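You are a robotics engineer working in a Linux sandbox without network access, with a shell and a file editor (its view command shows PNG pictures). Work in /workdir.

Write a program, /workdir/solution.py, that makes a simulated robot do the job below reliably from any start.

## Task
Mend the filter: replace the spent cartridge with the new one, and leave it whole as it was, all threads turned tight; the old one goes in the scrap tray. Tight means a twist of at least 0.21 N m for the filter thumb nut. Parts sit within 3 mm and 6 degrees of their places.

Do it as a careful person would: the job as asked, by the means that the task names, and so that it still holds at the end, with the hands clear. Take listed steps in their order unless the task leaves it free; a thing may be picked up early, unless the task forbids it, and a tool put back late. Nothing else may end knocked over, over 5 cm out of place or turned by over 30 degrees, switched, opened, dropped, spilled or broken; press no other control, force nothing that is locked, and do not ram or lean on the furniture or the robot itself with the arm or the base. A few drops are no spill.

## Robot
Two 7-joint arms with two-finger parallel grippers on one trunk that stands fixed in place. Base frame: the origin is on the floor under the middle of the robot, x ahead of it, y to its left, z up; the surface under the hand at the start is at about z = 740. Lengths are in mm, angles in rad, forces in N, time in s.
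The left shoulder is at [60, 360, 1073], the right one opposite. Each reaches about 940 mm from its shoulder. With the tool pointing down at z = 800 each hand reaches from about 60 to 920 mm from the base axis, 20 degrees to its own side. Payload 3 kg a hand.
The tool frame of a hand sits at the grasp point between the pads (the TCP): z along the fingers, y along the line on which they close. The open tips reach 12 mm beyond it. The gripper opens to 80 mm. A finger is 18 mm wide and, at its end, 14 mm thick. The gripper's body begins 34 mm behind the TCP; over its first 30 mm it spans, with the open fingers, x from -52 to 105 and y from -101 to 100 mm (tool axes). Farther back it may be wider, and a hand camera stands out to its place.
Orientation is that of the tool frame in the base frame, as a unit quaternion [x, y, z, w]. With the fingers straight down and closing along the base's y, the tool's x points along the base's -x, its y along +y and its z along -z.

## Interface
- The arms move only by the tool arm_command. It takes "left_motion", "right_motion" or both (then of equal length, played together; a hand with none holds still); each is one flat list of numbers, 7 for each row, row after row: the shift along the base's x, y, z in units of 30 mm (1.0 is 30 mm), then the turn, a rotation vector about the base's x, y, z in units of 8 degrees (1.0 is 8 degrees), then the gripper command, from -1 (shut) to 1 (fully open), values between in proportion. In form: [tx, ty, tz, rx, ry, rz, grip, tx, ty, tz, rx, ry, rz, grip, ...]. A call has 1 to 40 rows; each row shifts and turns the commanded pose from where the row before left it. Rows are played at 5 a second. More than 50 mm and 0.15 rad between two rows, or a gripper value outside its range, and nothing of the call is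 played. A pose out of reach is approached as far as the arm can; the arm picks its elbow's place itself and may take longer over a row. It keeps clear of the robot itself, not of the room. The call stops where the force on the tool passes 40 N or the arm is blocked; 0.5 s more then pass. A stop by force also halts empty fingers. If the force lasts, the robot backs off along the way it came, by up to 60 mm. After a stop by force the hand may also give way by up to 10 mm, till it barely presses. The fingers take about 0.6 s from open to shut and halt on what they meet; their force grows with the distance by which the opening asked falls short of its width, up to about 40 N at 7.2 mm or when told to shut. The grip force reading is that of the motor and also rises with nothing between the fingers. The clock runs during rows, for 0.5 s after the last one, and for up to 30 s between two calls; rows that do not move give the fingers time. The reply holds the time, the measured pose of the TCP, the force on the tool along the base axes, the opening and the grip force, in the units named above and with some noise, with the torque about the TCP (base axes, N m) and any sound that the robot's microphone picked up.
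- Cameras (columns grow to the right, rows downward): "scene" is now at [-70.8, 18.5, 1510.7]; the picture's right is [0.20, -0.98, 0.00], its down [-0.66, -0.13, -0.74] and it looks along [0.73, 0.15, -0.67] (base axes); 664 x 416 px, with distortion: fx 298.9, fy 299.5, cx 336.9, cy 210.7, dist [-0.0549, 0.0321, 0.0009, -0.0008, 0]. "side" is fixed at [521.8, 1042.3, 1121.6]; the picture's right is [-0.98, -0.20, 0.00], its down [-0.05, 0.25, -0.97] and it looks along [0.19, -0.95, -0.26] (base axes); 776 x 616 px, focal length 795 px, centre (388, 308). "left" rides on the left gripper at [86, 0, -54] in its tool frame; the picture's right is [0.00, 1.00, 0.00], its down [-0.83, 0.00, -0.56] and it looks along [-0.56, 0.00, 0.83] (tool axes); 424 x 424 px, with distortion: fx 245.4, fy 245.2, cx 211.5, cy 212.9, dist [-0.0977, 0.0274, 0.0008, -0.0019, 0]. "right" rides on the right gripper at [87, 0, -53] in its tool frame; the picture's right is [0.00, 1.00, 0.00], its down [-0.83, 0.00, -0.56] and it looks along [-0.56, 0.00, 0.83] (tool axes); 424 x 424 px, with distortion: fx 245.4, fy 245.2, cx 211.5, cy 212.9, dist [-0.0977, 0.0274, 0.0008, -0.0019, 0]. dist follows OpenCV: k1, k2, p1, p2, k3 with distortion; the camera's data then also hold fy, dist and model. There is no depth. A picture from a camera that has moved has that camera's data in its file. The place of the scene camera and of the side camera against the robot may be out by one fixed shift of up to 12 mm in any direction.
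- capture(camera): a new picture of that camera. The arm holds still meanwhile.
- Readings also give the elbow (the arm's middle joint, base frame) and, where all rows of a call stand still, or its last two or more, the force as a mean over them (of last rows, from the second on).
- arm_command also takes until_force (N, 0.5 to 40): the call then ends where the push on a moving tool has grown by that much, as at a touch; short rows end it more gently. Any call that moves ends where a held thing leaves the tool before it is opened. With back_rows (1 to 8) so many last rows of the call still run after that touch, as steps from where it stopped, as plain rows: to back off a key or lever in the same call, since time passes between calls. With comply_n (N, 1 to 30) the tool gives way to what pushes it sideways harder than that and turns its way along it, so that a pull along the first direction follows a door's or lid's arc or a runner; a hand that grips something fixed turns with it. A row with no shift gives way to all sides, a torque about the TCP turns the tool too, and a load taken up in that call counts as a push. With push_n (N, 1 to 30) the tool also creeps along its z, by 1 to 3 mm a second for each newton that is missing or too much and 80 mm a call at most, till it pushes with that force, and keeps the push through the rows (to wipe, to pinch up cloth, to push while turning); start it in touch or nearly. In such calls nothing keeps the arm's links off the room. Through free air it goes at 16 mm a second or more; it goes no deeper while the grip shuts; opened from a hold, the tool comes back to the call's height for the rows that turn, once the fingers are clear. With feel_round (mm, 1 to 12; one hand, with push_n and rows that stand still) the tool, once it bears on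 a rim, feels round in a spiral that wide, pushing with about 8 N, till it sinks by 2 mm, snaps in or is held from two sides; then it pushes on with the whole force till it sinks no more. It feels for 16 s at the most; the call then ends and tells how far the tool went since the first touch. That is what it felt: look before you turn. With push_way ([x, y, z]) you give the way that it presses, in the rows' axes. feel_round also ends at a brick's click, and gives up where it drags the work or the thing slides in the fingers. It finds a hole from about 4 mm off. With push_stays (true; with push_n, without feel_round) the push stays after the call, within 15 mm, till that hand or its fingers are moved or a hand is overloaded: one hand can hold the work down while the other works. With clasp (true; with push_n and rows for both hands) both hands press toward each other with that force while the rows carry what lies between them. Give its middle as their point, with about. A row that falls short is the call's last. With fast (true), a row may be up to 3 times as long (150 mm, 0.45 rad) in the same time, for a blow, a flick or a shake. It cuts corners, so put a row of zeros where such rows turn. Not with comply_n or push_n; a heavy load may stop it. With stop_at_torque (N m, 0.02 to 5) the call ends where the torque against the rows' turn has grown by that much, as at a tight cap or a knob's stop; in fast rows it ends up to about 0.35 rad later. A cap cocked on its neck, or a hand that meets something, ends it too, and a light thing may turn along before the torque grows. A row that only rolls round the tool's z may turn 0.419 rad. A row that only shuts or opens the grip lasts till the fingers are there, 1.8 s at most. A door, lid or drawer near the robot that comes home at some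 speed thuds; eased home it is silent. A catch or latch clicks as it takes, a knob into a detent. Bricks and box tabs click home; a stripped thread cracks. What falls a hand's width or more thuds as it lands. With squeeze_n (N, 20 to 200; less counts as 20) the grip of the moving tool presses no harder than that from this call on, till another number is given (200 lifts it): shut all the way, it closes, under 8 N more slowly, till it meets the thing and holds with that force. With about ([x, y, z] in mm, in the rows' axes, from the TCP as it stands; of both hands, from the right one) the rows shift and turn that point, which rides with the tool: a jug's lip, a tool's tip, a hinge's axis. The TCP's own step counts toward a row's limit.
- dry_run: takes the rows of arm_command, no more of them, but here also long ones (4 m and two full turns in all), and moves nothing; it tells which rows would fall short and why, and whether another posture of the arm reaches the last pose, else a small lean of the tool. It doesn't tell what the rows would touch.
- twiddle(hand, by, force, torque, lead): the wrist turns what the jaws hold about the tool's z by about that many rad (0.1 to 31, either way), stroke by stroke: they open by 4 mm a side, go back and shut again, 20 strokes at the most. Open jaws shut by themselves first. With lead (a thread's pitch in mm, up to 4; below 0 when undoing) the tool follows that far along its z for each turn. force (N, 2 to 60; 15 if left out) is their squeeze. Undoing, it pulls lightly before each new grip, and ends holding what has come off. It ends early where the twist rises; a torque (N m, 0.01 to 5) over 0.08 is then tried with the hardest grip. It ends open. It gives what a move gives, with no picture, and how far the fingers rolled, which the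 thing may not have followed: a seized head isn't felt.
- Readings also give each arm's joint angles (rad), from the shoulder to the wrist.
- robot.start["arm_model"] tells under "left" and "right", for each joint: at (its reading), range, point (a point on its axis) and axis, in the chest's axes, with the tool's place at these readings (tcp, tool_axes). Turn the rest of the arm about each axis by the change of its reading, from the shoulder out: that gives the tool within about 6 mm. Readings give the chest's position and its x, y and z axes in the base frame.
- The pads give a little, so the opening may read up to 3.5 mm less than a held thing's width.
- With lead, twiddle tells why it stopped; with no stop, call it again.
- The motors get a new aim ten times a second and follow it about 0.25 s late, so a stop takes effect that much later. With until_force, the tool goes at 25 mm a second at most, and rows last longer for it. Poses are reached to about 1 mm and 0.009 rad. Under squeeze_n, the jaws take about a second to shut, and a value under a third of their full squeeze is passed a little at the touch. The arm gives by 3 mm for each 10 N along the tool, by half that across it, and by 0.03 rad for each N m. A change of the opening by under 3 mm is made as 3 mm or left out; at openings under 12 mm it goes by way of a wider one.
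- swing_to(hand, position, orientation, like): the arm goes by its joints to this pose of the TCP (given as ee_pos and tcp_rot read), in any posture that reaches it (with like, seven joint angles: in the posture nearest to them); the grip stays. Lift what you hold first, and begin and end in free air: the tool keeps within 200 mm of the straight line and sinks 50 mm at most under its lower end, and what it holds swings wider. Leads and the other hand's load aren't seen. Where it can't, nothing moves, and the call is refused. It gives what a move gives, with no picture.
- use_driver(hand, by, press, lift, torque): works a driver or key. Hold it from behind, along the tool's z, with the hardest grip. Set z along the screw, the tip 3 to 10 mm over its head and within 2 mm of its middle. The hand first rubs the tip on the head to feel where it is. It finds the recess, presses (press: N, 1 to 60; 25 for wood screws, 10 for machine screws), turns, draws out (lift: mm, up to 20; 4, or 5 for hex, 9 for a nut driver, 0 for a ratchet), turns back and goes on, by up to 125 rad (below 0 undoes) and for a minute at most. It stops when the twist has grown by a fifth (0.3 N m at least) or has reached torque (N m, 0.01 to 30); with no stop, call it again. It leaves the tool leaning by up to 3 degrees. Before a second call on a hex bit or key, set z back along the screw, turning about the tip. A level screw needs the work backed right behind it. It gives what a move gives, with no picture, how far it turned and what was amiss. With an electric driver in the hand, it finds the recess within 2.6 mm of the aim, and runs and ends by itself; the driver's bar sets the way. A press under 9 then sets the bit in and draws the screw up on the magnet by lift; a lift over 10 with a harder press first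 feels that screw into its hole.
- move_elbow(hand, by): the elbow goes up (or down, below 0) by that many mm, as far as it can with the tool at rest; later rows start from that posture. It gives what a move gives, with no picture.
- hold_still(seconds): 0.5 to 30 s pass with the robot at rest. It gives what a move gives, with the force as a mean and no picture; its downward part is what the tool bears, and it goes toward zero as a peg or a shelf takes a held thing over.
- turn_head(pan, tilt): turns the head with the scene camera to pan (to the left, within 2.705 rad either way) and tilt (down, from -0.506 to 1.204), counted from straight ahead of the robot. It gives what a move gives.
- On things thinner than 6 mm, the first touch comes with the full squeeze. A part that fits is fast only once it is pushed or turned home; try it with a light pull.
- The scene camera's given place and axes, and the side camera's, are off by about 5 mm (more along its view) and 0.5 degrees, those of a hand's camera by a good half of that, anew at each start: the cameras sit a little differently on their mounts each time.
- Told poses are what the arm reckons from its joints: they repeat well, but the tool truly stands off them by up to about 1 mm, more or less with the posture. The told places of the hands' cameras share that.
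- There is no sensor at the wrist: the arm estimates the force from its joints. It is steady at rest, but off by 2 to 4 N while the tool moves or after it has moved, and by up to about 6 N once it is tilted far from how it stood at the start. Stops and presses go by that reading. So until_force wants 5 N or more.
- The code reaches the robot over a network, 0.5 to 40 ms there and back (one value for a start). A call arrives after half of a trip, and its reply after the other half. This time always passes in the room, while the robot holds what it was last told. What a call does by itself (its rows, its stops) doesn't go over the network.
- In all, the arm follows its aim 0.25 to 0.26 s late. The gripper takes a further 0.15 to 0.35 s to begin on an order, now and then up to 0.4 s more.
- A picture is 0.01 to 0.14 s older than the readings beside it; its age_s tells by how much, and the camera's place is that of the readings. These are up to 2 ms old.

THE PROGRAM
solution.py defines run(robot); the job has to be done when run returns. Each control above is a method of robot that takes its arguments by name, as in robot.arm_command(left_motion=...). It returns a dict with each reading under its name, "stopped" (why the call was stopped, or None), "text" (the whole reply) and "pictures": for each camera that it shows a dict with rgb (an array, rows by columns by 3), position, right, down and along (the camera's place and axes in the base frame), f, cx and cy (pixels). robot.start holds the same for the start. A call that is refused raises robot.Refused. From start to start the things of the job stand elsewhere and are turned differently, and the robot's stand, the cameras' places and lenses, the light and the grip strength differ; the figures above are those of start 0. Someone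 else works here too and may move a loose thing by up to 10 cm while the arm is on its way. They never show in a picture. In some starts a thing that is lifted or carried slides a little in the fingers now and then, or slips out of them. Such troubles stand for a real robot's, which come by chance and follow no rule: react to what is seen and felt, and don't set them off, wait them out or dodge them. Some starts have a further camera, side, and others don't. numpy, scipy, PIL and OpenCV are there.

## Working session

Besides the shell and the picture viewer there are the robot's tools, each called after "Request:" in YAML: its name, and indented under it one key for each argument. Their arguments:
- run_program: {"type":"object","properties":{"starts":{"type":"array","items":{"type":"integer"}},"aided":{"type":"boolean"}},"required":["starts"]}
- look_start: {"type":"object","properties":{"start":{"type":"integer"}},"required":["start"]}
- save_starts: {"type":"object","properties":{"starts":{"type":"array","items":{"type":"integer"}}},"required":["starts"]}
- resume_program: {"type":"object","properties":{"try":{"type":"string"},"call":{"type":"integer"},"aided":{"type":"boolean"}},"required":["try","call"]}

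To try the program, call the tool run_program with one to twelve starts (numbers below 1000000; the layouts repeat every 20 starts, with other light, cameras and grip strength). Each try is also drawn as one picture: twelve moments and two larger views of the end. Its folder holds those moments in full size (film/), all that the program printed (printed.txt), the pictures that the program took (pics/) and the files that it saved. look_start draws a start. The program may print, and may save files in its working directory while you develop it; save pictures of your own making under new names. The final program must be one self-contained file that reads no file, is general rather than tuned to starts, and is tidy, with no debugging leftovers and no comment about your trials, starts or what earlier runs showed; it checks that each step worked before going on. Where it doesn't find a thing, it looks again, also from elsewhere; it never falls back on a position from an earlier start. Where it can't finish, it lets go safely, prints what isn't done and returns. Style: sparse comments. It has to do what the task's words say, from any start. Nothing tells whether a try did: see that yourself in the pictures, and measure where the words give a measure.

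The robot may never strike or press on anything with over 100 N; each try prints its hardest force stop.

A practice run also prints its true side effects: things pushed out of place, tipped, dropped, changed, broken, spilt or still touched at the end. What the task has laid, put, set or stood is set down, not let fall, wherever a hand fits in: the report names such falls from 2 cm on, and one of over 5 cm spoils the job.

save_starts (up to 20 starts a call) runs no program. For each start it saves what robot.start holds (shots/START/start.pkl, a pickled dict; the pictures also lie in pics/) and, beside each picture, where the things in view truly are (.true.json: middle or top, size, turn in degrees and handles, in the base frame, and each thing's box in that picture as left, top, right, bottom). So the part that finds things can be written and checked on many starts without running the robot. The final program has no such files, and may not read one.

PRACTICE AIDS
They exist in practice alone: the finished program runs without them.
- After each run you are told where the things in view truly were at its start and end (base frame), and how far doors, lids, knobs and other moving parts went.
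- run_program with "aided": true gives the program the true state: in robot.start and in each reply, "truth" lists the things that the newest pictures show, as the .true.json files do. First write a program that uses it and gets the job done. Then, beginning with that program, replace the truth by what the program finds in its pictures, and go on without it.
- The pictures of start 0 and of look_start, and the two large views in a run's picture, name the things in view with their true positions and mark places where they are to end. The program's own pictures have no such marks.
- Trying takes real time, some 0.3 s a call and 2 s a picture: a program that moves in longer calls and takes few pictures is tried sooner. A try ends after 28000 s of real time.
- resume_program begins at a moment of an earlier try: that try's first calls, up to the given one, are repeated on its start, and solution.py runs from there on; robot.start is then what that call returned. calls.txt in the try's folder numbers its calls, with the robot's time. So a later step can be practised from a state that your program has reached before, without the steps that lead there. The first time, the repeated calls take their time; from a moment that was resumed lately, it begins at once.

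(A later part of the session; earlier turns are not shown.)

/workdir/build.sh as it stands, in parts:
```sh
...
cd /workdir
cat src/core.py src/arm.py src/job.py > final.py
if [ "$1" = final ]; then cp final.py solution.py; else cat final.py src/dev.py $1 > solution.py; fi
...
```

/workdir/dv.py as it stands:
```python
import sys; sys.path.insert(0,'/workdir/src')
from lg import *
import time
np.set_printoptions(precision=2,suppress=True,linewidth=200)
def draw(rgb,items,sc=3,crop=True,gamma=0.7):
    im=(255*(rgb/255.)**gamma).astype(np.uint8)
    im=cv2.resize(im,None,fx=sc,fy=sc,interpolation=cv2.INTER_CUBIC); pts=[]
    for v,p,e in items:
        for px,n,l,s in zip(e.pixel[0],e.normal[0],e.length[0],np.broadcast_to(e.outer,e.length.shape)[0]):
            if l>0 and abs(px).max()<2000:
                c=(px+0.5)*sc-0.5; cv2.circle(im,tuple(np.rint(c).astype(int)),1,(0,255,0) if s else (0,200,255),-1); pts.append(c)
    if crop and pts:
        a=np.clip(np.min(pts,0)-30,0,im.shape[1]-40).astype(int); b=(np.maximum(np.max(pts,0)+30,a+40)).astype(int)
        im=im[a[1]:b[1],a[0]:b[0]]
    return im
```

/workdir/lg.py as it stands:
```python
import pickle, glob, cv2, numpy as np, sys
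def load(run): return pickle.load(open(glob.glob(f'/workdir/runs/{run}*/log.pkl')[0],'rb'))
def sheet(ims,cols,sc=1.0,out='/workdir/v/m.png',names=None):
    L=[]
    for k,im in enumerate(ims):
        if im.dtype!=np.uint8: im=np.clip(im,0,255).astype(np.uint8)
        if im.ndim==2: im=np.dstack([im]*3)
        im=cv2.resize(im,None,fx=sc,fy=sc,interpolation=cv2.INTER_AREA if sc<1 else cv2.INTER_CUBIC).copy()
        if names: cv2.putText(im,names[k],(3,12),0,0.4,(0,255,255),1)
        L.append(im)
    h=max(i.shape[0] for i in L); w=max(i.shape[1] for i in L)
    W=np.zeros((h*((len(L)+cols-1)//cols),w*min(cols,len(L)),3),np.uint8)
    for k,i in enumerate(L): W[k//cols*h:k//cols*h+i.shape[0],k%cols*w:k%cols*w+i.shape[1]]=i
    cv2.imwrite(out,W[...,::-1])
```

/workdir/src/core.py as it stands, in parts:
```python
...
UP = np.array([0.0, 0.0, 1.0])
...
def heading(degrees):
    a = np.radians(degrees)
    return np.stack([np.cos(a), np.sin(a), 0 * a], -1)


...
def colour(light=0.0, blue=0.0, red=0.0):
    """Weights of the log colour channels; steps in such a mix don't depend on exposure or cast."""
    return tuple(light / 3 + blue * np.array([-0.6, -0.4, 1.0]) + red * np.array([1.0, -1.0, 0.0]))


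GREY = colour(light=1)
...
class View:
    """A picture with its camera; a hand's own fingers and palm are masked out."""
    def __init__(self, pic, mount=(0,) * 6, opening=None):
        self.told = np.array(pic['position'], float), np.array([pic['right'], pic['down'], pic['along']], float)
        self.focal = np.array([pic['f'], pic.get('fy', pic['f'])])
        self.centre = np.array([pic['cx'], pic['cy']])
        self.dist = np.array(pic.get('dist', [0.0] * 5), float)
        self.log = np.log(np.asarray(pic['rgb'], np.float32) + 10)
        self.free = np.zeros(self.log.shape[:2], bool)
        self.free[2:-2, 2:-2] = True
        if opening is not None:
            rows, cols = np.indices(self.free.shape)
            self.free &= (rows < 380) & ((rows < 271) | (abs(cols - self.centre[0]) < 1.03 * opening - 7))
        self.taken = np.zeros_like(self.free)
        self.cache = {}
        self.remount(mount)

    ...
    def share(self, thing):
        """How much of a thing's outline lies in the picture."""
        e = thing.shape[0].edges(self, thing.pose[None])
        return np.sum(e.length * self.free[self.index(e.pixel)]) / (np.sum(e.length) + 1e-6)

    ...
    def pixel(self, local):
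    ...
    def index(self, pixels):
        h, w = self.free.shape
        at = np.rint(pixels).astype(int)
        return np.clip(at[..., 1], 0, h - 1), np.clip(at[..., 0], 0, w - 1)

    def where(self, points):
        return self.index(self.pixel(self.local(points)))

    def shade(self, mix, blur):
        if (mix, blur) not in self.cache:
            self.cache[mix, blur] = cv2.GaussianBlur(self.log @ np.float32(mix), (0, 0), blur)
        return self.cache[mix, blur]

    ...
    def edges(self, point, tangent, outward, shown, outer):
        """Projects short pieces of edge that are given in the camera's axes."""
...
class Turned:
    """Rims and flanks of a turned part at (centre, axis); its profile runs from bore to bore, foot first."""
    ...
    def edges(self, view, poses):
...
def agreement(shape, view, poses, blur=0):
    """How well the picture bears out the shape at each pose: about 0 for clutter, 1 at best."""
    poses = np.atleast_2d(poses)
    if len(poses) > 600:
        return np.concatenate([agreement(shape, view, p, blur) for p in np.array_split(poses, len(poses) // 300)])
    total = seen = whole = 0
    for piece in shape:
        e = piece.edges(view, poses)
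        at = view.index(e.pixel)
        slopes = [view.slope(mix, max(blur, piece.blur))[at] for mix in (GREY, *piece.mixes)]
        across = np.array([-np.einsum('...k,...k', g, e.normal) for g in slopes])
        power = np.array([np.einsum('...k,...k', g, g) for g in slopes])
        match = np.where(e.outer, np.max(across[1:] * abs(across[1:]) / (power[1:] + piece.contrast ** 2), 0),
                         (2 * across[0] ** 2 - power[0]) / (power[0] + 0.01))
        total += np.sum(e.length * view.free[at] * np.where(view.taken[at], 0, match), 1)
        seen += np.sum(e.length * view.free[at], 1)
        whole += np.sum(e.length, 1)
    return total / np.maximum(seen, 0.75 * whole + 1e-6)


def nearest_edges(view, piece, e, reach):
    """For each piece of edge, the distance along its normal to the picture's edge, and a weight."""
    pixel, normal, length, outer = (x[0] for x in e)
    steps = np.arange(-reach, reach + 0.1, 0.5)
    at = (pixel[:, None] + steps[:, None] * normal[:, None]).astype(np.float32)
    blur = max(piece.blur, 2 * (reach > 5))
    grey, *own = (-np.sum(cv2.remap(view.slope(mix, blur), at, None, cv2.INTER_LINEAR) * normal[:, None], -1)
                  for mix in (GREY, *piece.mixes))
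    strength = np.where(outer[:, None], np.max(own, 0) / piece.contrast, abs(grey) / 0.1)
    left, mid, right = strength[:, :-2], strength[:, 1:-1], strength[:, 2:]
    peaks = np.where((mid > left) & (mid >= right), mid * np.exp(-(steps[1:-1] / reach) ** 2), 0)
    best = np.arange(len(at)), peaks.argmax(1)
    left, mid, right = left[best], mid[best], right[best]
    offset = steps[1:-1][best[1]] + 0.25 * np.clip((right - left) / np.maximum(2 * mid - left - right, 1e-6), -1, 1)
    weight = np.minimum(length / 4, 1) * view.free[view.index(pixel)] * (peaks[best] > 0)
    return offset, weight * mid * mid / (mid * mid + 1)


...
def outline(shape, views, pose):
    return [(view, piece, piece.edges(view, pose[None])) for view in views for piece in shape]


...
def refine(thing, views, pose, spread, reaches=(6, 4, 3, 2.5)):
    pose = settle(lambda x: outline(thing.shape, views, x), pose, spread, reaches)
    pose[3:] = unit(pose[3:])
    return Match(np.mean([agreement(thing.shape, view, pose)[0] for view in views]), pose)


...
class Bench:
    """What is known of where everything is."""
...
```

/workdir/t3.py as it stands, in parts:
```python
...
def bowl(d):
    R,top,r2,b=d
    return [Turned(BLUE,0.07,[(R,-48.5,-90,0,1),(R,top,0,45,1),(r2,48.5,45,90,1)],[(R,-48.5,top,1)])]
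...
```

Request:
run_program:
  starts: [1,5]
  aided: true

```text
start 1: the program ran to its end; ended at 1006 s after 525 calls; force stops 0; side effects: none; picture: runs/011_start1/film.png
truly, at the start (base frame, mm): filter head middle [663.0, 43.0, 828.0], turned -88.0 degrees; new cartridge middle [543.0, -105.0, 786.0], turned -67.0 degrees; pressure plate middle [663.0, 43.0, 874.0], turned -88.0 degrees; filter bowl middle [663.0, 43.0, 840.0], turned -88.0 degrees; filter thumb nut middle [663.0, 43.0, 896.0], turned -88.0 degrees; spent cartridge middle [663.0, 43.0, 828.0], turned -88.0 degrees; scrap top [614.0, 239.0, 753.0], turned -91.0 degrees; scrap tray middle [614.0, 239.0, 764.0], turned -91.0 degrees
truly, at the end (base frame, mm): filter head middle [663.0, 43.0, 828.0], turned -88.0 degrees; new cartridge middle [664.0, 44.0, 828.0], turned -52.0 degrees; pressure plate middle [664.0, 44.0, 874.0], turned -84.0 degrees; filter bowl middle [470.0, 108.0, 789.0], turned -89.0 degrees; filter thumb nut middle [378.0, -25.0, 748.0], turned -30.0 degrees; spent cartridge middle [613.0, 237.0, 790.0], turned -56.0 degrees; scrap top [614.0, 240.0, 753.0], turned -91.0 degrees
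 lean 0
[   730] examine #75 True bowl [472.4 108.9 788.5] lean 0 az 0 err [ 2.4  0.9 -0.5] true tilt 0
[   730] choose_grasp   left [472.4 108.9 825. ] [0. 0.] open 80
[   739] check_hold   [-0.2  0.  39.8] -0.0 true [ 1.5 -1.3 36.1]
Setback: the bowl did not go onto the rod
[   752] placing   [472.6 108.2 828.3] [ 0. -0.]
[   765] lower   above 4.7 z 825.0 F [0.6 1.2 0.1]
[   776] weigh   0.80 lean 0
[   776] examine #80 True bowl [472.7 108.6 788.5] lean 0 az 0 err [ 2.7  0.6 -0.5] true tilt 0
[   776] choose_grasp   left [472.7 108.6 825. ] [0. 0.] open 80
[   785] check_hold   [ 0.3  0.  40.4] 0.2 true [ 2.3 -0.9 36.7]
Setback: the bowl did not go onto the rod
[   798] placing   [473.  108.2 828.9] [0.  0.2]
[   811] lower   above 5.1 z 826.0 F [ 0.8  1.7 -0.2]
[   822] weigh   0.80 lean 0
[   822] examine #85 True bowl [473.5 109.1 788.5] lean 0 az 0 err [ 2.5  1.1 -0.5] true tilt 0
[   822] choose_grasp   left [473.5 109.1 825. ] [0. 0.] open 80
[   831] check_hold   [-0.1 -0.  39.4] -0.1 true [ 2.3 -0.2 35.5]
Setback: the bowl did not go onto the rod
[   847] placing   [472.8 108.2 827.9] [ 0.  -0.1]
[   860] lower   above 5.0 z 824.9 F [0.2 1.9 0. ]
[   870] weigh   0.80 lean 0
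[   870] examine #90 True bowl [473.2 107.8 788.5] lean 0 az 0 err [ 2.2 -0.2 -0.5] true tilt 0
[   870] choose_grasp   left [473.2 107.8 825. ] [0. 0.] open 80
[   879] check_hold   [ 0.2  0.  39.1] -0.0 true [ 2.  -0.3 36.1]
Setback: the bowl did not go onto the rod
[   892] placing   [473.  108.2 827.6] [ 0. -0.]
[   905] lower   above 4.8 z 824.4 F [ 0.4  2.3 -0.3]
[   915] weigh   0.80 lean 0
[   915] examine #95 True bowl [474.2 108.7 788.5] lean 0 az 0 err [ 3.2  1.7 -0.5] true tilt 0
[   915] choose_grasp   left [474.2 108.7 825. ] [0. 0.] open 80
[   924] check_hold   [-0.1  0.  40.4] -0.1 true [ 2.9 -1.1 36.5]
Setback: the bowl did not go onto the rod
[   938] placing   [472.8 108.2 828.9] [ 0.  -0.1]
[   950] lower   above 4.2 z 825.1 F [-1.   2.1  0.3]
[   961] weigh   0.80 lean 0
[   961] examine #100 True bowl [472.3 108.1 788.5] lean 0 az 0 err [ 2.3  1.1 -0.5] true tilt 0
[   961] choose_grasp   left [472.3 108.1 825. ] [0. 0.] open 80
[   970] check_hold   [ 0.1  0.  40.4] -0.0 true [ 1.9 -0.7 37.5]
Setback: the bowl did not go onto the rod
Stopped, because the bowl did not go onto the rod. Not done: fit the bowl; screw the thumb nut tight
[   986] placing   [472.9 108.2 828.9] [ 0. -0.]
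[   999] lower   above 4.6 z 825.5 F [-0.5  2.4 -0.4]
cpu 45 pics 102

start 5: the program ran to its end; ended at 565 s after 252 calls; force stops 0; side effects: none; picture: runs/011_start5/film.png
truly, at the start (base frame, mm): filter head middle [727.0, 63.0, 828.0], turned -74.0 degrees; new cartridge middle [632.0, -71.0, 786.0], turned -85.0 degrees; pressure plate middle [727.0, 63.0, 874.0], turned -74.0 degrees; filter bowl middle [727.0, 63.0, 840.0], turned -74.0 degrees; filter thumb nut middle [727.0, 63.0, 896.0], turned -74.0 degrees; spent cartridge middle [727.0, 63.0, 828.0], turned -74.0 degrees; scrap top [675.0, 261.0, 753.0], turned -86.0 degrees; scrap tray middle [675.0, 261.0, 764.0], turned -86.0 degrees; filter parts board middle [730.0, 65.0, 744.0], turned -86.0 degrees
truly, at the end (base frame, mm): filter head middle [727.0, 63.0, 828.0], turned -74.0 degrees; new cartridge middle [618.0, -49.0, 786.0], turned -58.0 degrees; pressure plate middle [475.0, -101.0, 748.0], turned -75.0 degrees; filter bowl middle [523.0, 53.0, 789.0], turned -77.0 degrees; filter thumb nut middle [514.0, 218.0, 748.0], turned -15.0 degrees; spent cartridge middle [680.0, 257.0, 790.0], turned -59.0 degrees; scrap top [675.0, 261.0, 753.0], turned -86.0 degrees
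3] examine #35 True new cartridge [617.5 -48.9 786.5] lean 0 az 0 err [-0.5  0.1  0.5] true tilt 0
[   393] choose_grasp   left [617.5 -48.9 810. ] [30. 45.] open 68
Setback: the new cartridge has moved
[   410] weigh   0.75 lean 0
[   410] examine #39 True new cartridge [617.4 -49.1 786.5] lean 0 az 0 err [-0.6 -0.1  0.5] true tilt 0
[   410] choose_grasp   left [617.4 -49.1 810. ] [30. 45.] open 68
Setback: the new cartridge has moved
[   427] weigh   0.76 lean 0
[   427] examine #43 True new cartridge [617.3 -49.5 786.5] lean 0 az 0 err [-0.7 -0.5  0.5] true tilt 0
[   427] choose_grasp   left [617.3 -49.5 810. ] [30. 45.] open 68
Setback: the new cartridge has moved
[   444] weigh   0.73 lean 0
[   444] examine #47 True new cartridge [617.4 -48.5 786.5] lean 0 az 0 err [-0.6  0.5  0.5] true tilt 0
[   444] choose_grasp   left [617.4 -48.5 810. ] [30. 45.] open 68
Setback: the new cartridge has moved
[   461] weigh   0.74 lean 0
[   461] examine #51 True new cartridge [616.5 -49.2 786.5] lean 0 az 0 err [-1.5 -0.2  0.5] true tilt 0
[   461] choose_grasp   left [616.5 -49.2 810. ] [30. 45.] open 68
Setback: the new cartridge has moved
[   478] weigh   0.75 lean 0
[   478] examine #55 True new cartridge [617.1 -49.7 786.5] lean 0 az 0 err [-0.9 -0.7  0.5] true tilt 0
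[   478] choose_grasp   left [617.1 -49.7 810. ] [30. 45.] open 68
Setback: the new cartridge has moved
[   495] weigh   0.73 lean 0
[   495] examine #59 True new cartridge [618.2 -48.8 786.5] lean 0 az 0 err [0.2 0.2 0.5] true tilt 0
[   495] choose_grasp   left [618.2 -48.8 810. ] [30. 45.] open 68
Setback: the new cartridge has moved
[   514] weigh   0.76 lean 0
[   514] examine #63 True new cartridge [616.3 -49.1 786.5] lean 0 az 0 err [-1.7 -0.1  0.5] true tilt 0
[   514] choose_grasp   left [616.3 -49.1 810. ] [30. 45.] open 68
Setback: the new cartridge has moved
[   534] weigh   0.76 lean 0
[   534] examine #67 True new cartridge [616.7 -49.1 786.5] lean 0 az 0 err [-1.3 -0.1  0.5] true tilt 0
[   534] choose_grasp   left [616.7 -49.1 810. ] [30. 45.] open 68
Setback: the new cartridge has moved
[   552] weigh   0.74 lean 0
[   552] examine #71 True new cartridge [617.7 -49.  786.5] lean 0 az 0 err [-0.3 -0.   0.5] true tilt 0
[   552] choose_grasp   left [617.7 -49.  810. ] [30. 45.] open 68
Setback: the new cartridge has moved
Stopped, because the new cartridge has moved. Not done: fit the new cartridge; fit the pressure plate; fit the bowl; screw the thumb nut tight
cpu 49 pics 72
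```

```bash
cd /workdir && cut -c1-170 runs/011_start1/printed.txt | sed -n 1,75p; cat > t12.py <<'E'
from dv import *
from core import *
b=Bench(); ims=[]
L=load('011_start1')
for i in (73,74,75,76):
    l=L[i]; v=View(l['pic'],l['mount'],l['w']); t=l['all']['filter bowl']
    p=np.r_[t['centre'],UP]; print(l['tag'],t['centre'])
    ims.append(draw(l['pic']['rgb'],outline(b.bowl.shape,[v],p),sc=2,crop=False))
L=load('011_start5')
for i in (34,35):
    l=L[i]; v=View(l['pic'],l['mount'],l['w']); p=l['poses']['new cartridge']
    print(l['tag'],p,refine(b.new,[v],p,[5,5,0,0,0,0]),agreement(b.new.shape,v,p), v.share(type('x',(),dict(shape=b.new.shape,pose=p))))
    ims.append(draw(l['pic']['rgb'],outline(b.new.shape,[v],p),sc=2,crop=False))
sheet(ims,3,0.6)
E
python t12.py
```

```text
[    25] calibrate left [-2.6  2.3 -2.3] [-0.21, 0.06, -0.06] filter head [663.3  43.2 749. ] lean 90 az 92 err [  0.3   0.2 -79. ] true tilt 0
[    32] height_on_rod   0.74 rise 0
[    32] height_on_rod   0.77 rise 0
[    32] examine_rod #11 True thumb nut [663.4  43.8 896. ] lean 0 az 0 err [0.4 0.8 0. ] true tilt 0 head [663.4  43.8]
[   166]   stop: twiddle it has come off its thread and is still held [663.9, 43.6, 915.8] [-0.4, 1.1, 0.0] []
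[   228] placing   [378.6 -23.9 754.5] [ 0.  -0.2]
[   238] lower   above 8.3 z 754.8 F [ 0.   1.2 -0.9]
[   250] height_on_rod   0.20 rise 0
[   250] examine_rod #14 True bowl [663.3  42.8 839.5] lean 0 az 0 err [-0.7 -0.2 -0.5] true tilt 0 head [663.3  42.8]
[   250] choose_grasp   left [663.3  42.8 876. ] [0. 0.] open 80
[   255] placing   [473.  108.2 824.8] [ 0.  -0.1]
[   267] lower   above 7.9 z 824.7 F [-0.3  0.2 -0.8]
[   279] height_on_rod   0.52 rise 0
[   279] height_on_rod   0.57 rise 0
[   279] examine_rod #17 True pressure plate [663.6  44.2 874. ] lean 0 az 0 err [-0.4  1.2  0. ] true tilt 0 head [663.6  44.2]
[   279] choose_grasp   left [663.6  44.2 886. ] [0. 0.] open 50
[   284] placing   [417.6 260.  760. ] [0.  0.1]
[   300] lower   above 8.2 z 760.2 F [-0.8  1.7 -0.9]
[   313] height_on_rod   0.48 rise 0
[   313] height_on_rod   0.47 rise 0
[   313] examine_rod #20 True spent cartridge [663.5  44.4 828.5] lean 0 az 0 err [-0.5  1.4  0.5] true tilt 0 head [663.5  44.4]
[   313] choose_grasp   left [663.5  44.4 856.4] [-15.  45.] open 68
[   319]   dry: left hand would fall short: row 1, 2 (row 1: joint 6 at its end (1 is at the shoulder); short by 44.0 mm and 0
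[   319]   dry: left hand would fall short: row 2 (row 2: joint 6 at its end (1 is at the shoulder); short by 48.0 mm and 0.0 
[   319]   dry: left hand would fall short: row 2 (row 2: joint 6 at its end (1 is at the shoulder); short by 23.0 mm and 0.0 
[   319] placing   [612.4 237.8 818.3] [15.  45.2]
[   332] lower   above 8.2 z 818.5 F [1.  1.8 0.7]
[   346] weigh   0.71 lean 0
[   346] examine #24 True spent cartridge [614.3 238.  790.5] lean 0 az 0 err [1.3 1.  0.5] true tilt 0
[   354] weigh   0.81 lean 0
[   354] examine #27 True new cartridge [ 544.7 -104.5  786.5] lean 0 az 0 err [1.7 0.5 0.5] true tilt 0
[   354] choose_grasp   left [ 544.7 -104.5  810. ] [-30.  45.] open 68
[   364] check_hold   [16.5  0.  16.5] 45.0 true [17.6 -0.3 15.6]
[   367] check_hold   [16.8  0.  16.6] 45.0 true [17.3 -0.7 15.7]
[   374] lower   above 94.6 z 940.7 F [-0.7  0.3 -0.2]
[   374] check_hold   [16.7  0.  16.4] 45.0 true [17.6 -0.8 15.9]
[   391] lower   above 6.3 z 852.2 F [0.8 1.4 0.5]
[   403] height_on_rod   0.59 rise 3
[   403] height_on_rod   0.64 rise 0
[   403] examine_rod #34 True new cartridge [664.5  44.4 828.5] lean 0 az 0 err [0.5 0.4 0.5] true tilt 0 head [664.5  44.4]
[   413] weigh   0.78 lean 0
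[   413] examine #37 True pressure plate [417.1 260.5 748. ] lean 0 az 0 err [0.1 0.5 0. ] true tilt 0
[   413] choose_grasp   left [417.1 260.5 760. ] [0. 0.] open 50
[   423] check_hold   [-0.  -0.   9.8] -0.1 true [ 0.8 -0.4 12. ]
[   432] lower   above 8.1 z 885.9 F [-0.6  2.2 -1.4]
[   442] height_on_rod   0.63 rise 0
[   442] height_on_rod   0.62 rise 0
[   442] examine_rod #42 True pressure plate [664.3  44.4 874. ] lean 0 az 0 err [0.3 0.4 0. ] true tilt 0 head [664.3  44.4]
[   450] weigh   0.81 lean 0
[   450] examine #45 True bowl [476.  107.9 788.5] lean 0 az 0 err [ 2.   0.9 -0.5] true tilt 0
[   450] choose_grasp   left [476.  107.9 825. ] [0. 0.] open 80
[   460] check_hold   [-0.2  0.  40.9] -0.1 true [ 1.8 -0.9 37.1]
Setback: the bowl did not go onto the rod
[   475] placing   [472.7 108.2 829.4] [ 0.  -0.1]
[   488] lower   above 4.6 z 826.0 F [-0.3  1.3 -0.3]
[   497] weigh   0.82 lean 0
[   497] examine #50 True bowl [473.2  98.4 788.5] lean 0 az 0 err [ 2.2  1.4 -0.5] true tilt 0
[   497] choose_grasp   left [473.2  98.4 825. ] [0. 0.] open 80
[   507] check_hold   [ 0.3  0.  39.1] 0.1 true [ 2.3 -1.1 35.8]
Setback: the bowl did not go onto the rod
[   523] placing   [473.1 108.2 827.6] [0.  0.1]
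[   535] lower   above 4.5 z 824.1 F [0.3 1.2 0.2]
[   546] weigh   0.82 lean 0
[   546] examine #55 True bowl [474.  108.2 788.5] lean 0 az 0 err [ 3.   1.2 -0.5] true tilt 0
[   546] choose_grasp   left [474.  108.2 825. ] [0. 0.] open 80
[   555] check_hold   [-0.1  0.  39.8] 0.1 true [ 3.2 -0.4 35.3]
Setback: the bowl did not go onto the rod
[   569] placing   [472.7 108.2 828.3] [0.  0.1]
[   582] lower   above 4.1 z 824.4 F [-0.5  1.4 -0.3]
[   592] weigh   0.80 lean 0
[   592] examine #60 True bowl [472.2 109.2 788.5] lean 0 az 0 err [ 3.2  1.2 -0.5] true tilt 0
[   592] choose_grasp   left [472.2 109.2 825. ] [0. 0.] open 80
[   601] check_hold   [ 0.1  0.  39.7] 0.1 true [ 3.3 -0.6 35.4]
Setback: the bowl did not go onto the rod
[   615] placing   [472.9 108.2 828.2] [0.  0.1]
examine:bowl locate:bowl [470.0, 108.0, 789.0]
examine:bowl locate:bowl [470.0, 108.0, 789.0]
take:bowl put_on:bowl [470.0, 108.0, 789.0]
fit:bowl put_on:bowl [662.0, 44.0, 975.0]
examine:new cartridge locate:new cartridge [617.81 -48.9  786.5    0.     0.     1.  ] Match(score=np.float64(0.7054784354355262), pose=array([617.46, -48.97, 786.5 ,   0.  ,   0.  ,   1.  ])) [0.7] 0.999999997015316
take:new cartridge put_on:new cartridge [617.55 -48.95 786.5    0.     0.     1.  ] Match(score=np.float64(0.08044973609621203), pose=array([616.85, -48.45, 786.5 ,   0.  ,   0.  ,   1.  ])) [0.13] 0.9999999983750991
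```

View /workdir/v/m.png

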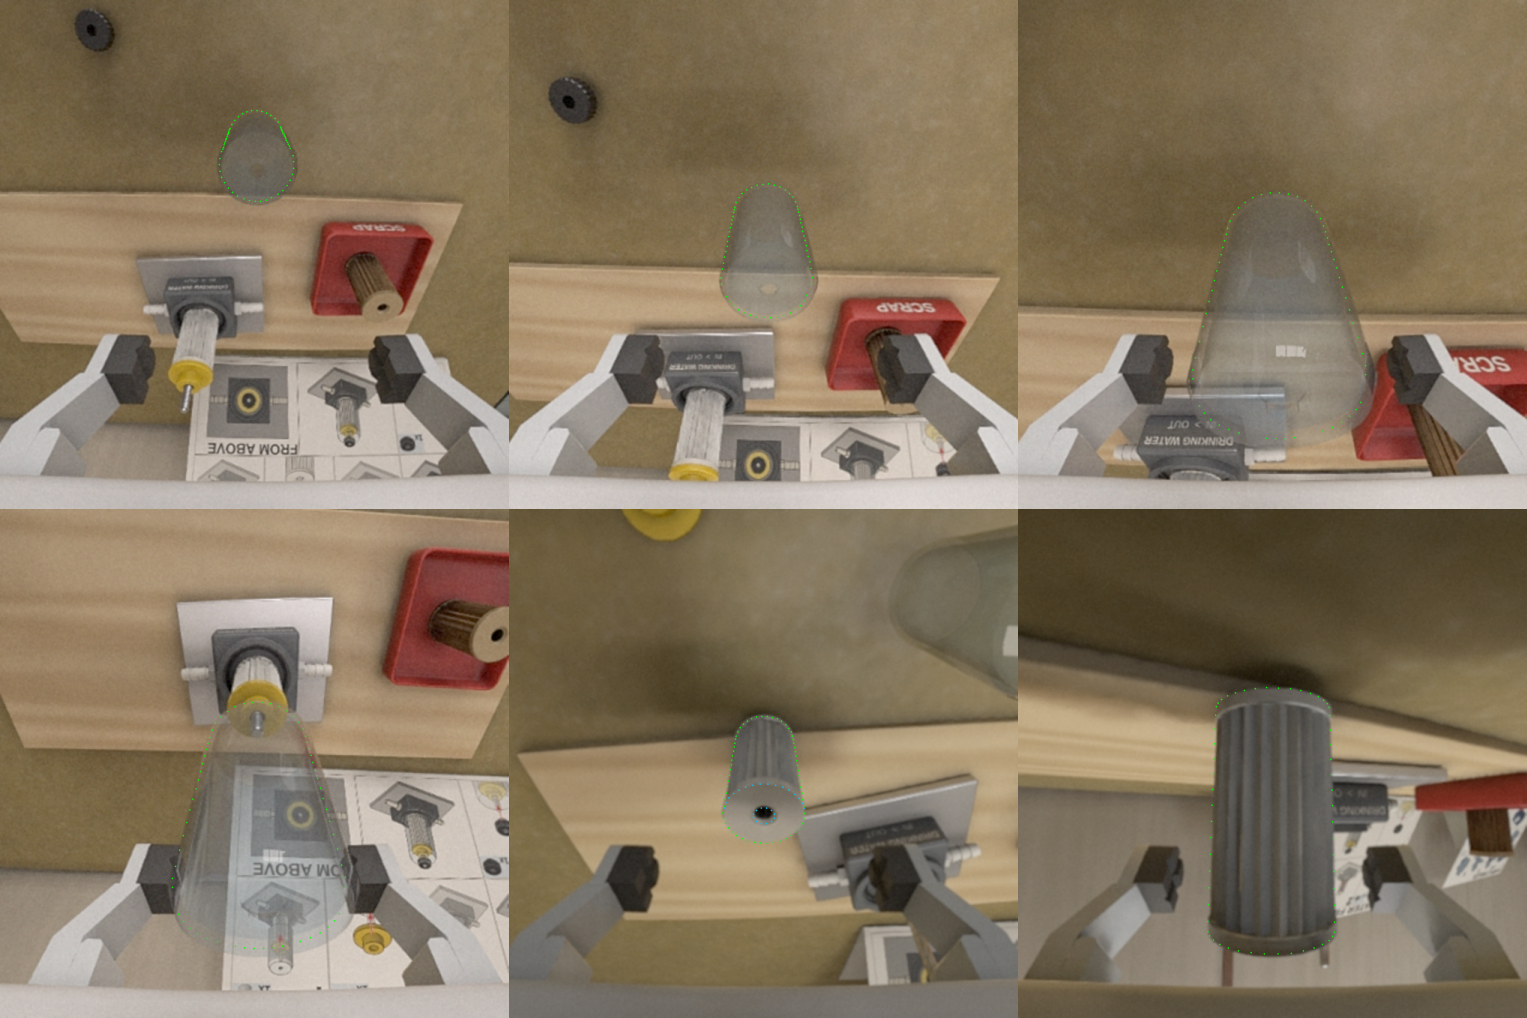

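```bash
cd /workdir && cat > t13.py <<'E'
from dv import *
from core import *
b=Bench(); ims=[]
L=load('011_start1')
true=Turned([(5,-48.5),(29,-48.5),(29,48.5),(5,48.5)],[colour(blue=1)],0.08,False)
for i in (73,74,75):
    l=L[i]; v=View(l['pic'],l['mount'],l['w']); t=l['all']['filter bowl']
    p=np.r_[t['centre'][:2],788.5,UP]
    e=true.edges(v,p[None]); px=e.pixel[0][e.length[0]>0]
    a=np.maximum(px.min(0)-12,0).astype(int); c=(px.max(0)+12).astype(int); sc=520/max(c-a)
    for mix,g in ((colour(blue=1),500),(GREY,250)):
        s=v.shade(mix,0.8)[a[1]:c[1],a[0]:c[0]]; s=(s-np.median(s))*g+128
        im=cv2.resize(np.dstack([np.clip(s,0,255).astype(np.uint8)]*3),None,fx=sc,fy=sc,interpolation=cv2.INTER_CUBIC)
        for q in px: cv2.circle(im,tuple(np.rint((q-a+0.5)*sc-0.5).astype(int)),1,(0,255,0),-1)
        ims.append(im)
sheet(ims[::2]+ims[1::2],3,1)
E
python t13.py
```

```text
(no output)
```

View /workdir/v/m.png

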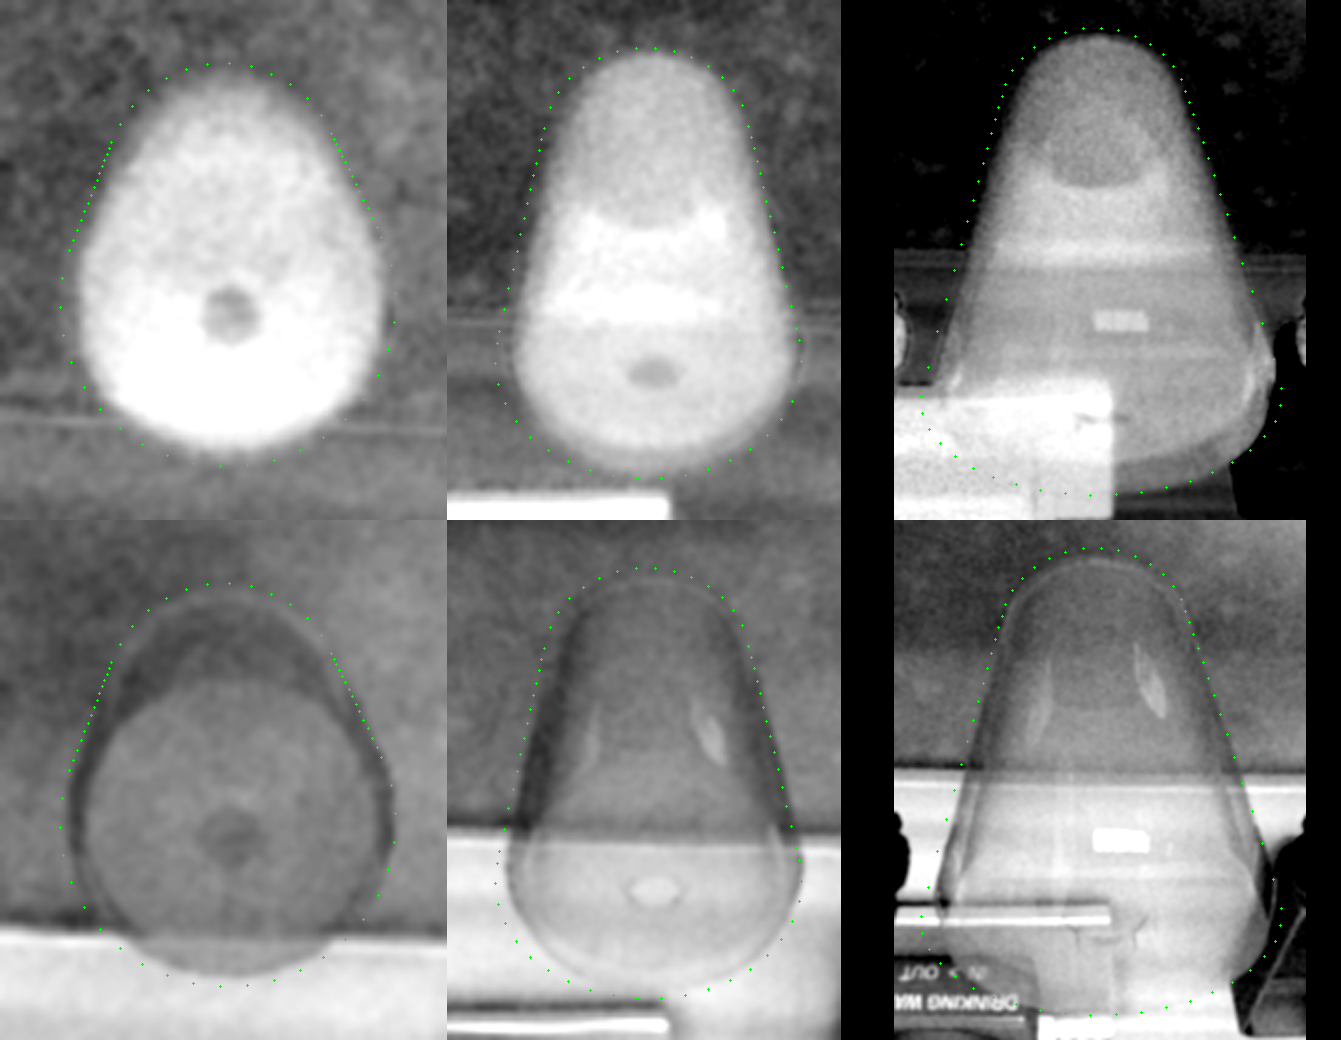

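```bash
cd /workdir && cat > t14.py <<'E'
from dv import *
from core import *
b=Bench(); ims=[]
L=load('011_start1')
for i,part in ((37,b.plate),(38,b.plate),(27,b.new),(28,b.new),(29,b.new),(30,b.new)):
    l=L[i]; v=View(l['pic'],l['mount'],l['w']); t=l['all'][part.name]
    p=np.r_[t['centre'],UP]; print(l['tag'],t['centre'],l['p'])
    ims.append(draw(l['pic']['rgb'],outline(part.shape,[v],p),sc=4 if part is b.plate else 2,crop=True))
sheet(ims,3,0.9)
E
python t14.py
```

```text
take:pressure plate put_on:pressure plate [417.0, 260.0, 748.0] [417.2 260.8 759.6]
fit:pressure plate put_on:pressure plate [664.0, 45.0, 934.0] [664.8  45.4 946. ]
take:new cartridge put_on:new cartridge [543.0, -105.0, 786.0] [ 544.2 -105.   810. ]
fit:new cartridge put_on:new cartridge [514.0, 85.0, 964.0] [515.5  84.9 987.5]
fit:new cartridge put_on:new cartridge [665.0, 45.0, 963.0] [666.3  45.4 986.3]
fit:new cartridge put_on:new cartridge [664.0, 44.0, 917.0] [665.5  44.6 940.7]
```

View /workdir/v/m.png

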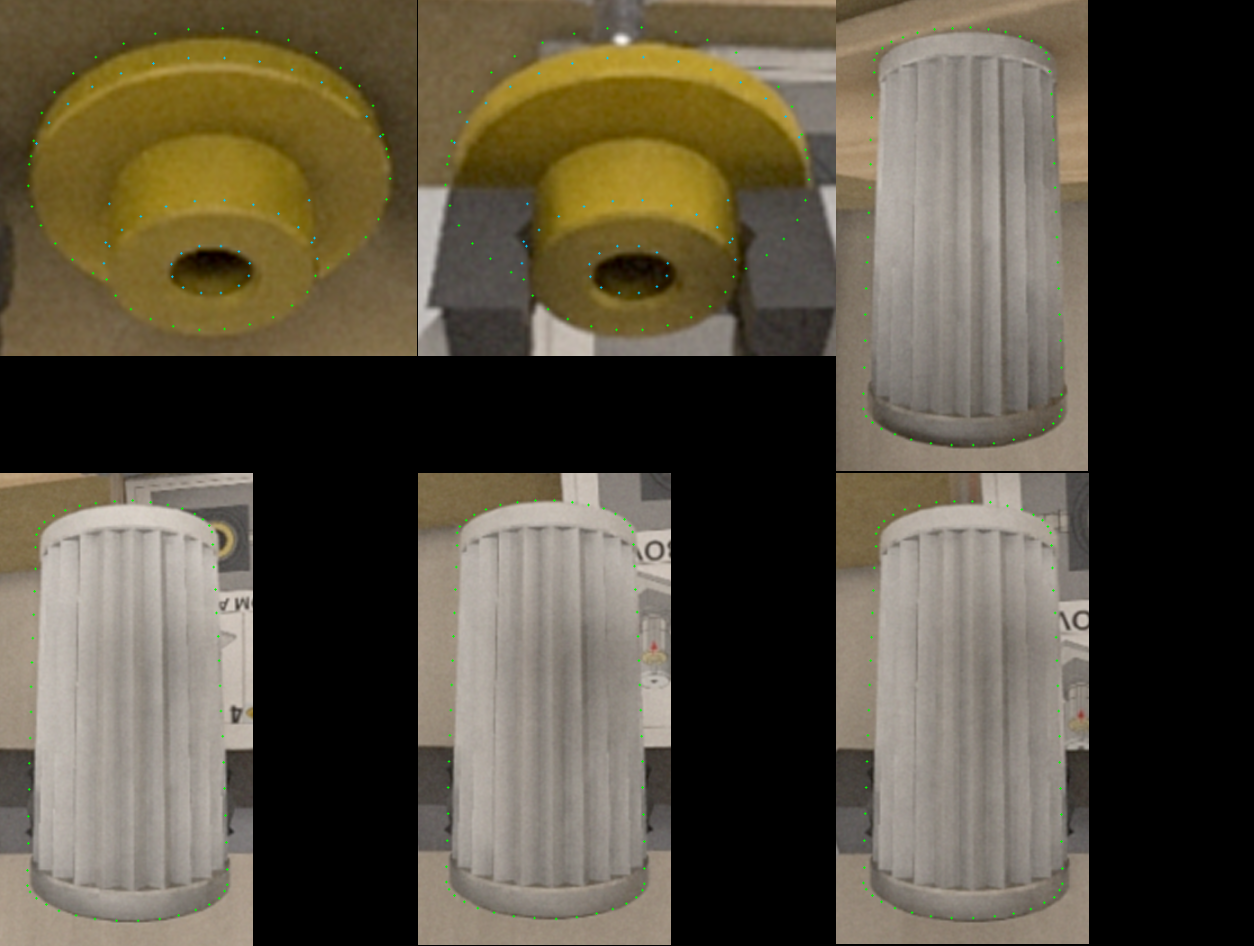

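```bash
cd /workdir && python - <<'E'
s=open('src/core.py').read()
s=s.replace('''        self.taken = np.zeros_like(self.free)
''','''        self.taken = np.zeros_like(self.free)
        self.signed = True
''')
old=s[s.index("        match = np.where(e.outer, np.max(across[1:]"):s.index("        total += np.sum(e.length * view.free[at] * np.where")]
new='''        floor = np.array([0.1] + [piece.contrast] * len(piece.mixes))[:, None, None] ** 2
        aligned = (2 * across ** 2 - power) / (power + floor)
        rim = np.max((across * abs(across) / (power + floor))[1:] if view.signed else aligned, 0)
        match = np.where(e.outer, rim, aligned[0])
'''
s=s.replace(old,new)
old=s[s.index("    strength = np.where(outer[:, None], np.max(own, 0)"):s.index("    left, mid, right = strength[:, :-2]")]
new='''    rim = np.max(own, 0) / piece.contrast
    if not view.signed:
        rim = np.maximum(np.max(np.abs(own), 0) / piece.contrast, abs(grey) / 0.2)
    strength = np.where(outer[:, None], rim, abs(grey) / 0.1)
'''
s=s.replace(old,new)
open('src/core.py','w').write(s)
E
cat > t15.py <<'E'
from dv import *
from core import *
from scipy.spatial.transform import Rotation as Rot
b=Bench(); P={p.name:p for p in b.parts}
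rng=np.random.default_rng(0)
for run in ('011_start1','011_start5','010_start1'):
    L=load(run); n={}
    for i,l in enumerate(L):
        if not l['tag'].startswith(('take','fit')): continue
        name=l['tag'].split(':')[1].split(' put_on')[0].split(' take_off')[0]; k=(l['tag'],); n[k]=n.get(k,0)+1
        if n[k]>3: continue
        part=P[name]; v=View(l['pic'],l['mount'],l['w'])
        t=l['all'][{'bowl':'filter bowl'}.get(name,name)]; p=np.r_[t['centre'],UP]
        out=[]
        for sg in (True,False):
            v.signed=sg
            m=refine(part,[v],p,[5,5,0,0,0,0])
            off=[refine(part,[v],p+np.r_[d*heading(a),0,0,0],[5,5,0,0,0,0]) for d in (12,25,60) for a in range(0,360,60)]
            out.append(f'{m.score:.2f} {(m.pose-p)[:2]} false {max(o.score for o in off):.2f}')
        print(run,i,l['tag'][:22],out)
E
python t15.py
```

```text
011_start1 27 take:new cartridge put ['0.55 [1.94 0.29] false 0.30', '0.79 [2.08 0.21] false 0.51']
011_start1 28 fit:new cartridge put_ ['0.45 [1.31 0.76] false 0.19', '0.63 [1.67 0.71] false 0.42']
011_start1 29 fit:new cartridge put_ ['0.32 [0.53 0.71] false 0.19', '0.55 [0.64 0.71] false 0.42']
011_start1 30 fit:new cartridge put_ ['0.36 [1.43 0.93] false 0.19', '0.63 [1.55 0.97] false 0.44']
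011_start1 37 take:pressure plate pu ['0.70 [0.52 0.08] false 0.13', '0.73 [0.54 0.11] false 0.24']
011_start1 38 fit:pressure plate put ['0.66 [2.62 0.51] false 0.11', '0.69 [2.59 0.52] false 0.17']
011_start1 45 take:bowl put_on:bowl ['0.55 [-0.3   1.12] false 0.30', '0.58 [-0.3   1.16] false 0.47']
011_start1 46 fit:bowl put_on:bowl ['0.38 [-0.71  0.66] false 0.26', '0.46 [-0.74  0.58] false 0.34']
011_start1 50 take:bowl put_on:bowl ['0.56 [-0.17  1.01] false 0.39', '0.58 [-0.2   1.07] false 0.42']
011_start1 51 fit:bowl put_on:bowl ['0.34 [-1.05  1.12] false 0.26', '0.48 [-1.16  1.31] false 0.38']
011_start1 55 take:bowl put_on:bowl ['0.55 [-0.23  1.08] false 0.28', '0.56 [-0.24  1.11] false 0.49']
011_start1 56 fit:bowl put_on:bowl ['0.34 [-0.62  0.69] false 0.26', '0.51 [-0.87  0.98] false 0.37']
011_start5 27 take:new cartridge put ['0.50 [0.9  0.36] false 0.25', '0.74 [0.95 0.33] false 0.46']
011_start5 31 take:new cartridge put ['0.23 [-0.4   1.16] false 0.33', '0.78 [-0.07  0.9 ] false 0.52']
011_start5 35 take:new cartridge put ['0.36 [-0.2   2.04] false 0.33', '0.77 [0.09 0.86] false 0.51']
010_start1 27 take:new cartridge put ['0.58 [1.41 0.79] false 0.29', '0.80 [1.42 0.84] false 0.49']
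010_start1 28 fit:new cartridge put_ ['0.41 [0.11 0.8 ] false 0.19', '0.67 [0.3  0.87] false 0.43']
010_start1 29 fit:new cartridge put_ ['0.35 [0.42 1.23] false 0.18', '0.58 [0.59 1.21] false 0.47']
010_start1 36 take:new cartridge put ['0.62 [0.77 1.02] false 0.29', '0.85 [0.92 1.04] false 0.50']
010_start1 37 fit:new cartridge put_ ['0.42 [1.03 1.01] false 0.19', '0.65 [1.16 1.07] false 0.42']
010_start1 45 take:new cartridge put ['0.62 [1.19 1.14] false 0.30', '0.84 [1.48 1.02] false 0.50']
```

```bash
cd /workdir && cat > t16.py <<'E'
from dv import *
from core import *
import pickle
b=Bench(); blue=colour(blue=1)
body=b.bowl.shape[0]
def hole(z,r=5):
    h=Turned([(0,z-.1),(r,z-.1),(r,z+.1),(0,z+.1)],[colour(blue=-1)],0.05,False); h.blur=1.2; return h
L=load('011_start1')
sets=[i for i,l in enumerate(L) if l['tag'].startswith('examine:bowl')][::2][:5]
for name,shape in [('body',[body])]+[(f'hole{z}',[hole(z)]) for z in (44,46,48)]+[('both',[body,hole(46),hole(46),hole(46)])]:
    b.bowl.shape=shape; out=[]
    for i in sets:
        vs=[View(l['pic'],l['mount'],l['w']) for l in L[i:i+2]]
        p=np.r_[L[i]['all']['filter bowl']['centre'][:2],788.5,UP]
        ms=[refine(b.bowl,w,p,[10,10,0,0,0,0]) for w in (vs[:1],vs[1:],vs)]
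        inv=refine(b.bowl,vs,p*[1,1,1,1,1,-1],[10,10,0,0,0,0])
        out.append([[m.score,*(m.pose-p)[:2]] for m in ms+[inv]])
    print(name,np.mean(out,0).ravel())
E
python t16.py
```

```text
body [ 0.84  2.63  0.89  0.78  2.56  1.32  0.81  2.72  1.19  0.78 -1.37  0.43]
hole44 [ 0.86  2.2   1.06  0.65  4.34  1.08  0.69  2.43  1.04  0.07 -0.55  0.9 ]
hole46 [0.86 1.6  1.03 0.63 2.87 1.06 0.74 1.79 1.   0.07 0.23 0.88]
hole48 [0.86 0.99 1.   0.62 1.4  1.01 0.75 1.06 0.98 0.07 1.06 0.77]
both [ 0.84  1.82  1.    0.73  2.98  1.23  0.79  2.06  1.09  0.59 -1.26  0.47]
```

```bash
cd /workdir && cat > t17.py <<'E'
from dv import *
from core import *
b=Bench(); blue=colour(blue=1)
L=load('011_start1')
sets=[i for i,l in enumerate(L) if l['tag'].startswith('examine:bowl')][::2][:4]
VS=[[View(l['pic'],l['mount'],l['w']) for l in L[i:i+4]] for i in sets]
for vs in VS: vs[2].signed=vs[3].signed=False
for r in (26.5,27.5,28.3):
  for prof in ([(r,40),(24.5,46.5),(17,50),(5,50)],[(r,44),(24.5,48.5),(5,48.5)],[(r,48.5),(5,48.5)],[(r,46),(5,46)]):
    b.bowl.shape=[Turned([(5,-48.5),(r,-48.5)]+prof,[blue],0.08,False)]; out=[]
    for i,vs in zip(sets,VS):
        p=np.r_[L[i]['all']['filter bowl']['centre'][:2],788.5,UP]; q=np.r_[L[i+3]['all']['filter bowl']['centre'],UP]
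        ms=[refine(b.bowl,[w],p,[10,10,0,0,0,0]) for w in vs[:3]]
        z=refine(b.bowl,vs[3:],q+[1,1,0,0,0,0],[0.3,0.3,5,0,0,0])
        out.append([[m.score,(m.pose-p)[0]] for m in ms]+[[z.score,(z.pose-q)[2]]])
    print(r,prof[:-1],np.mean(out,0).ravel())
E
python t17.py
```

```text
26.5 [(26.5, 40), (24.5, 46.5), (17, 50)] [ 0.83  2.51  0.79  1.79  0.55 -0.52  0.47 -1.92]
26.5 [(26.5, 44), (24.5, 48.5)] [ 0.84  1.62  0.8   0.56  0.54 -0.5   0.54  1.12]
26.5 [(26.5, 48.5)] [ 0.82 -0.56  0.79 -0.33  0.62 -0.52  0.5   0.17]
26.5 [(26.5, 46)] [ 0.83  0.62  0.8   0.12  0.53 -0.5   0.48 -4.78]
27.5 [(27.5, 40), (24.5, 46.5), (17, 50)] [ 0.83  2.1   0.78  3.12  0.58  0.7   0.59 -3.13]
27.5 [(27.5, 44), (24.5, 48.5)] [0.8  0.23 0.78 0.96 0.59 0.68 0.58 1.11]
27.5 [(27.5, 48.5)] [ 0.73 -1.9   0.67  2.25  0.69  0.74  0.54 -0.29]
27.5 [(27.5, 46)] [ 0.78 -0.71  0.75  0.5   0.55  0.72  0.48 -3.41]
28.3 [(28.3, 40), (24.5, 46.5), (17, 50)] [ 0.8   1.01  0.76  2.58  0.58  1.8   0.49 -0.27]
28.3 [(28.3, 44), (24.5, 48.5)] [ 0.72 -0.93  0.71  1.24  0.66  1.71  0.59  1.1 ]
28.3 [(28.3, 48.5)] [ 0.63 -0.96  0.6   1.24  0.67  1.58  0.57 -0.65]
28.3 [(28.3, 46)] [ 0.69 -1.8   0.65  0.46  0.6   1.88  0.43 -0.95]
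```

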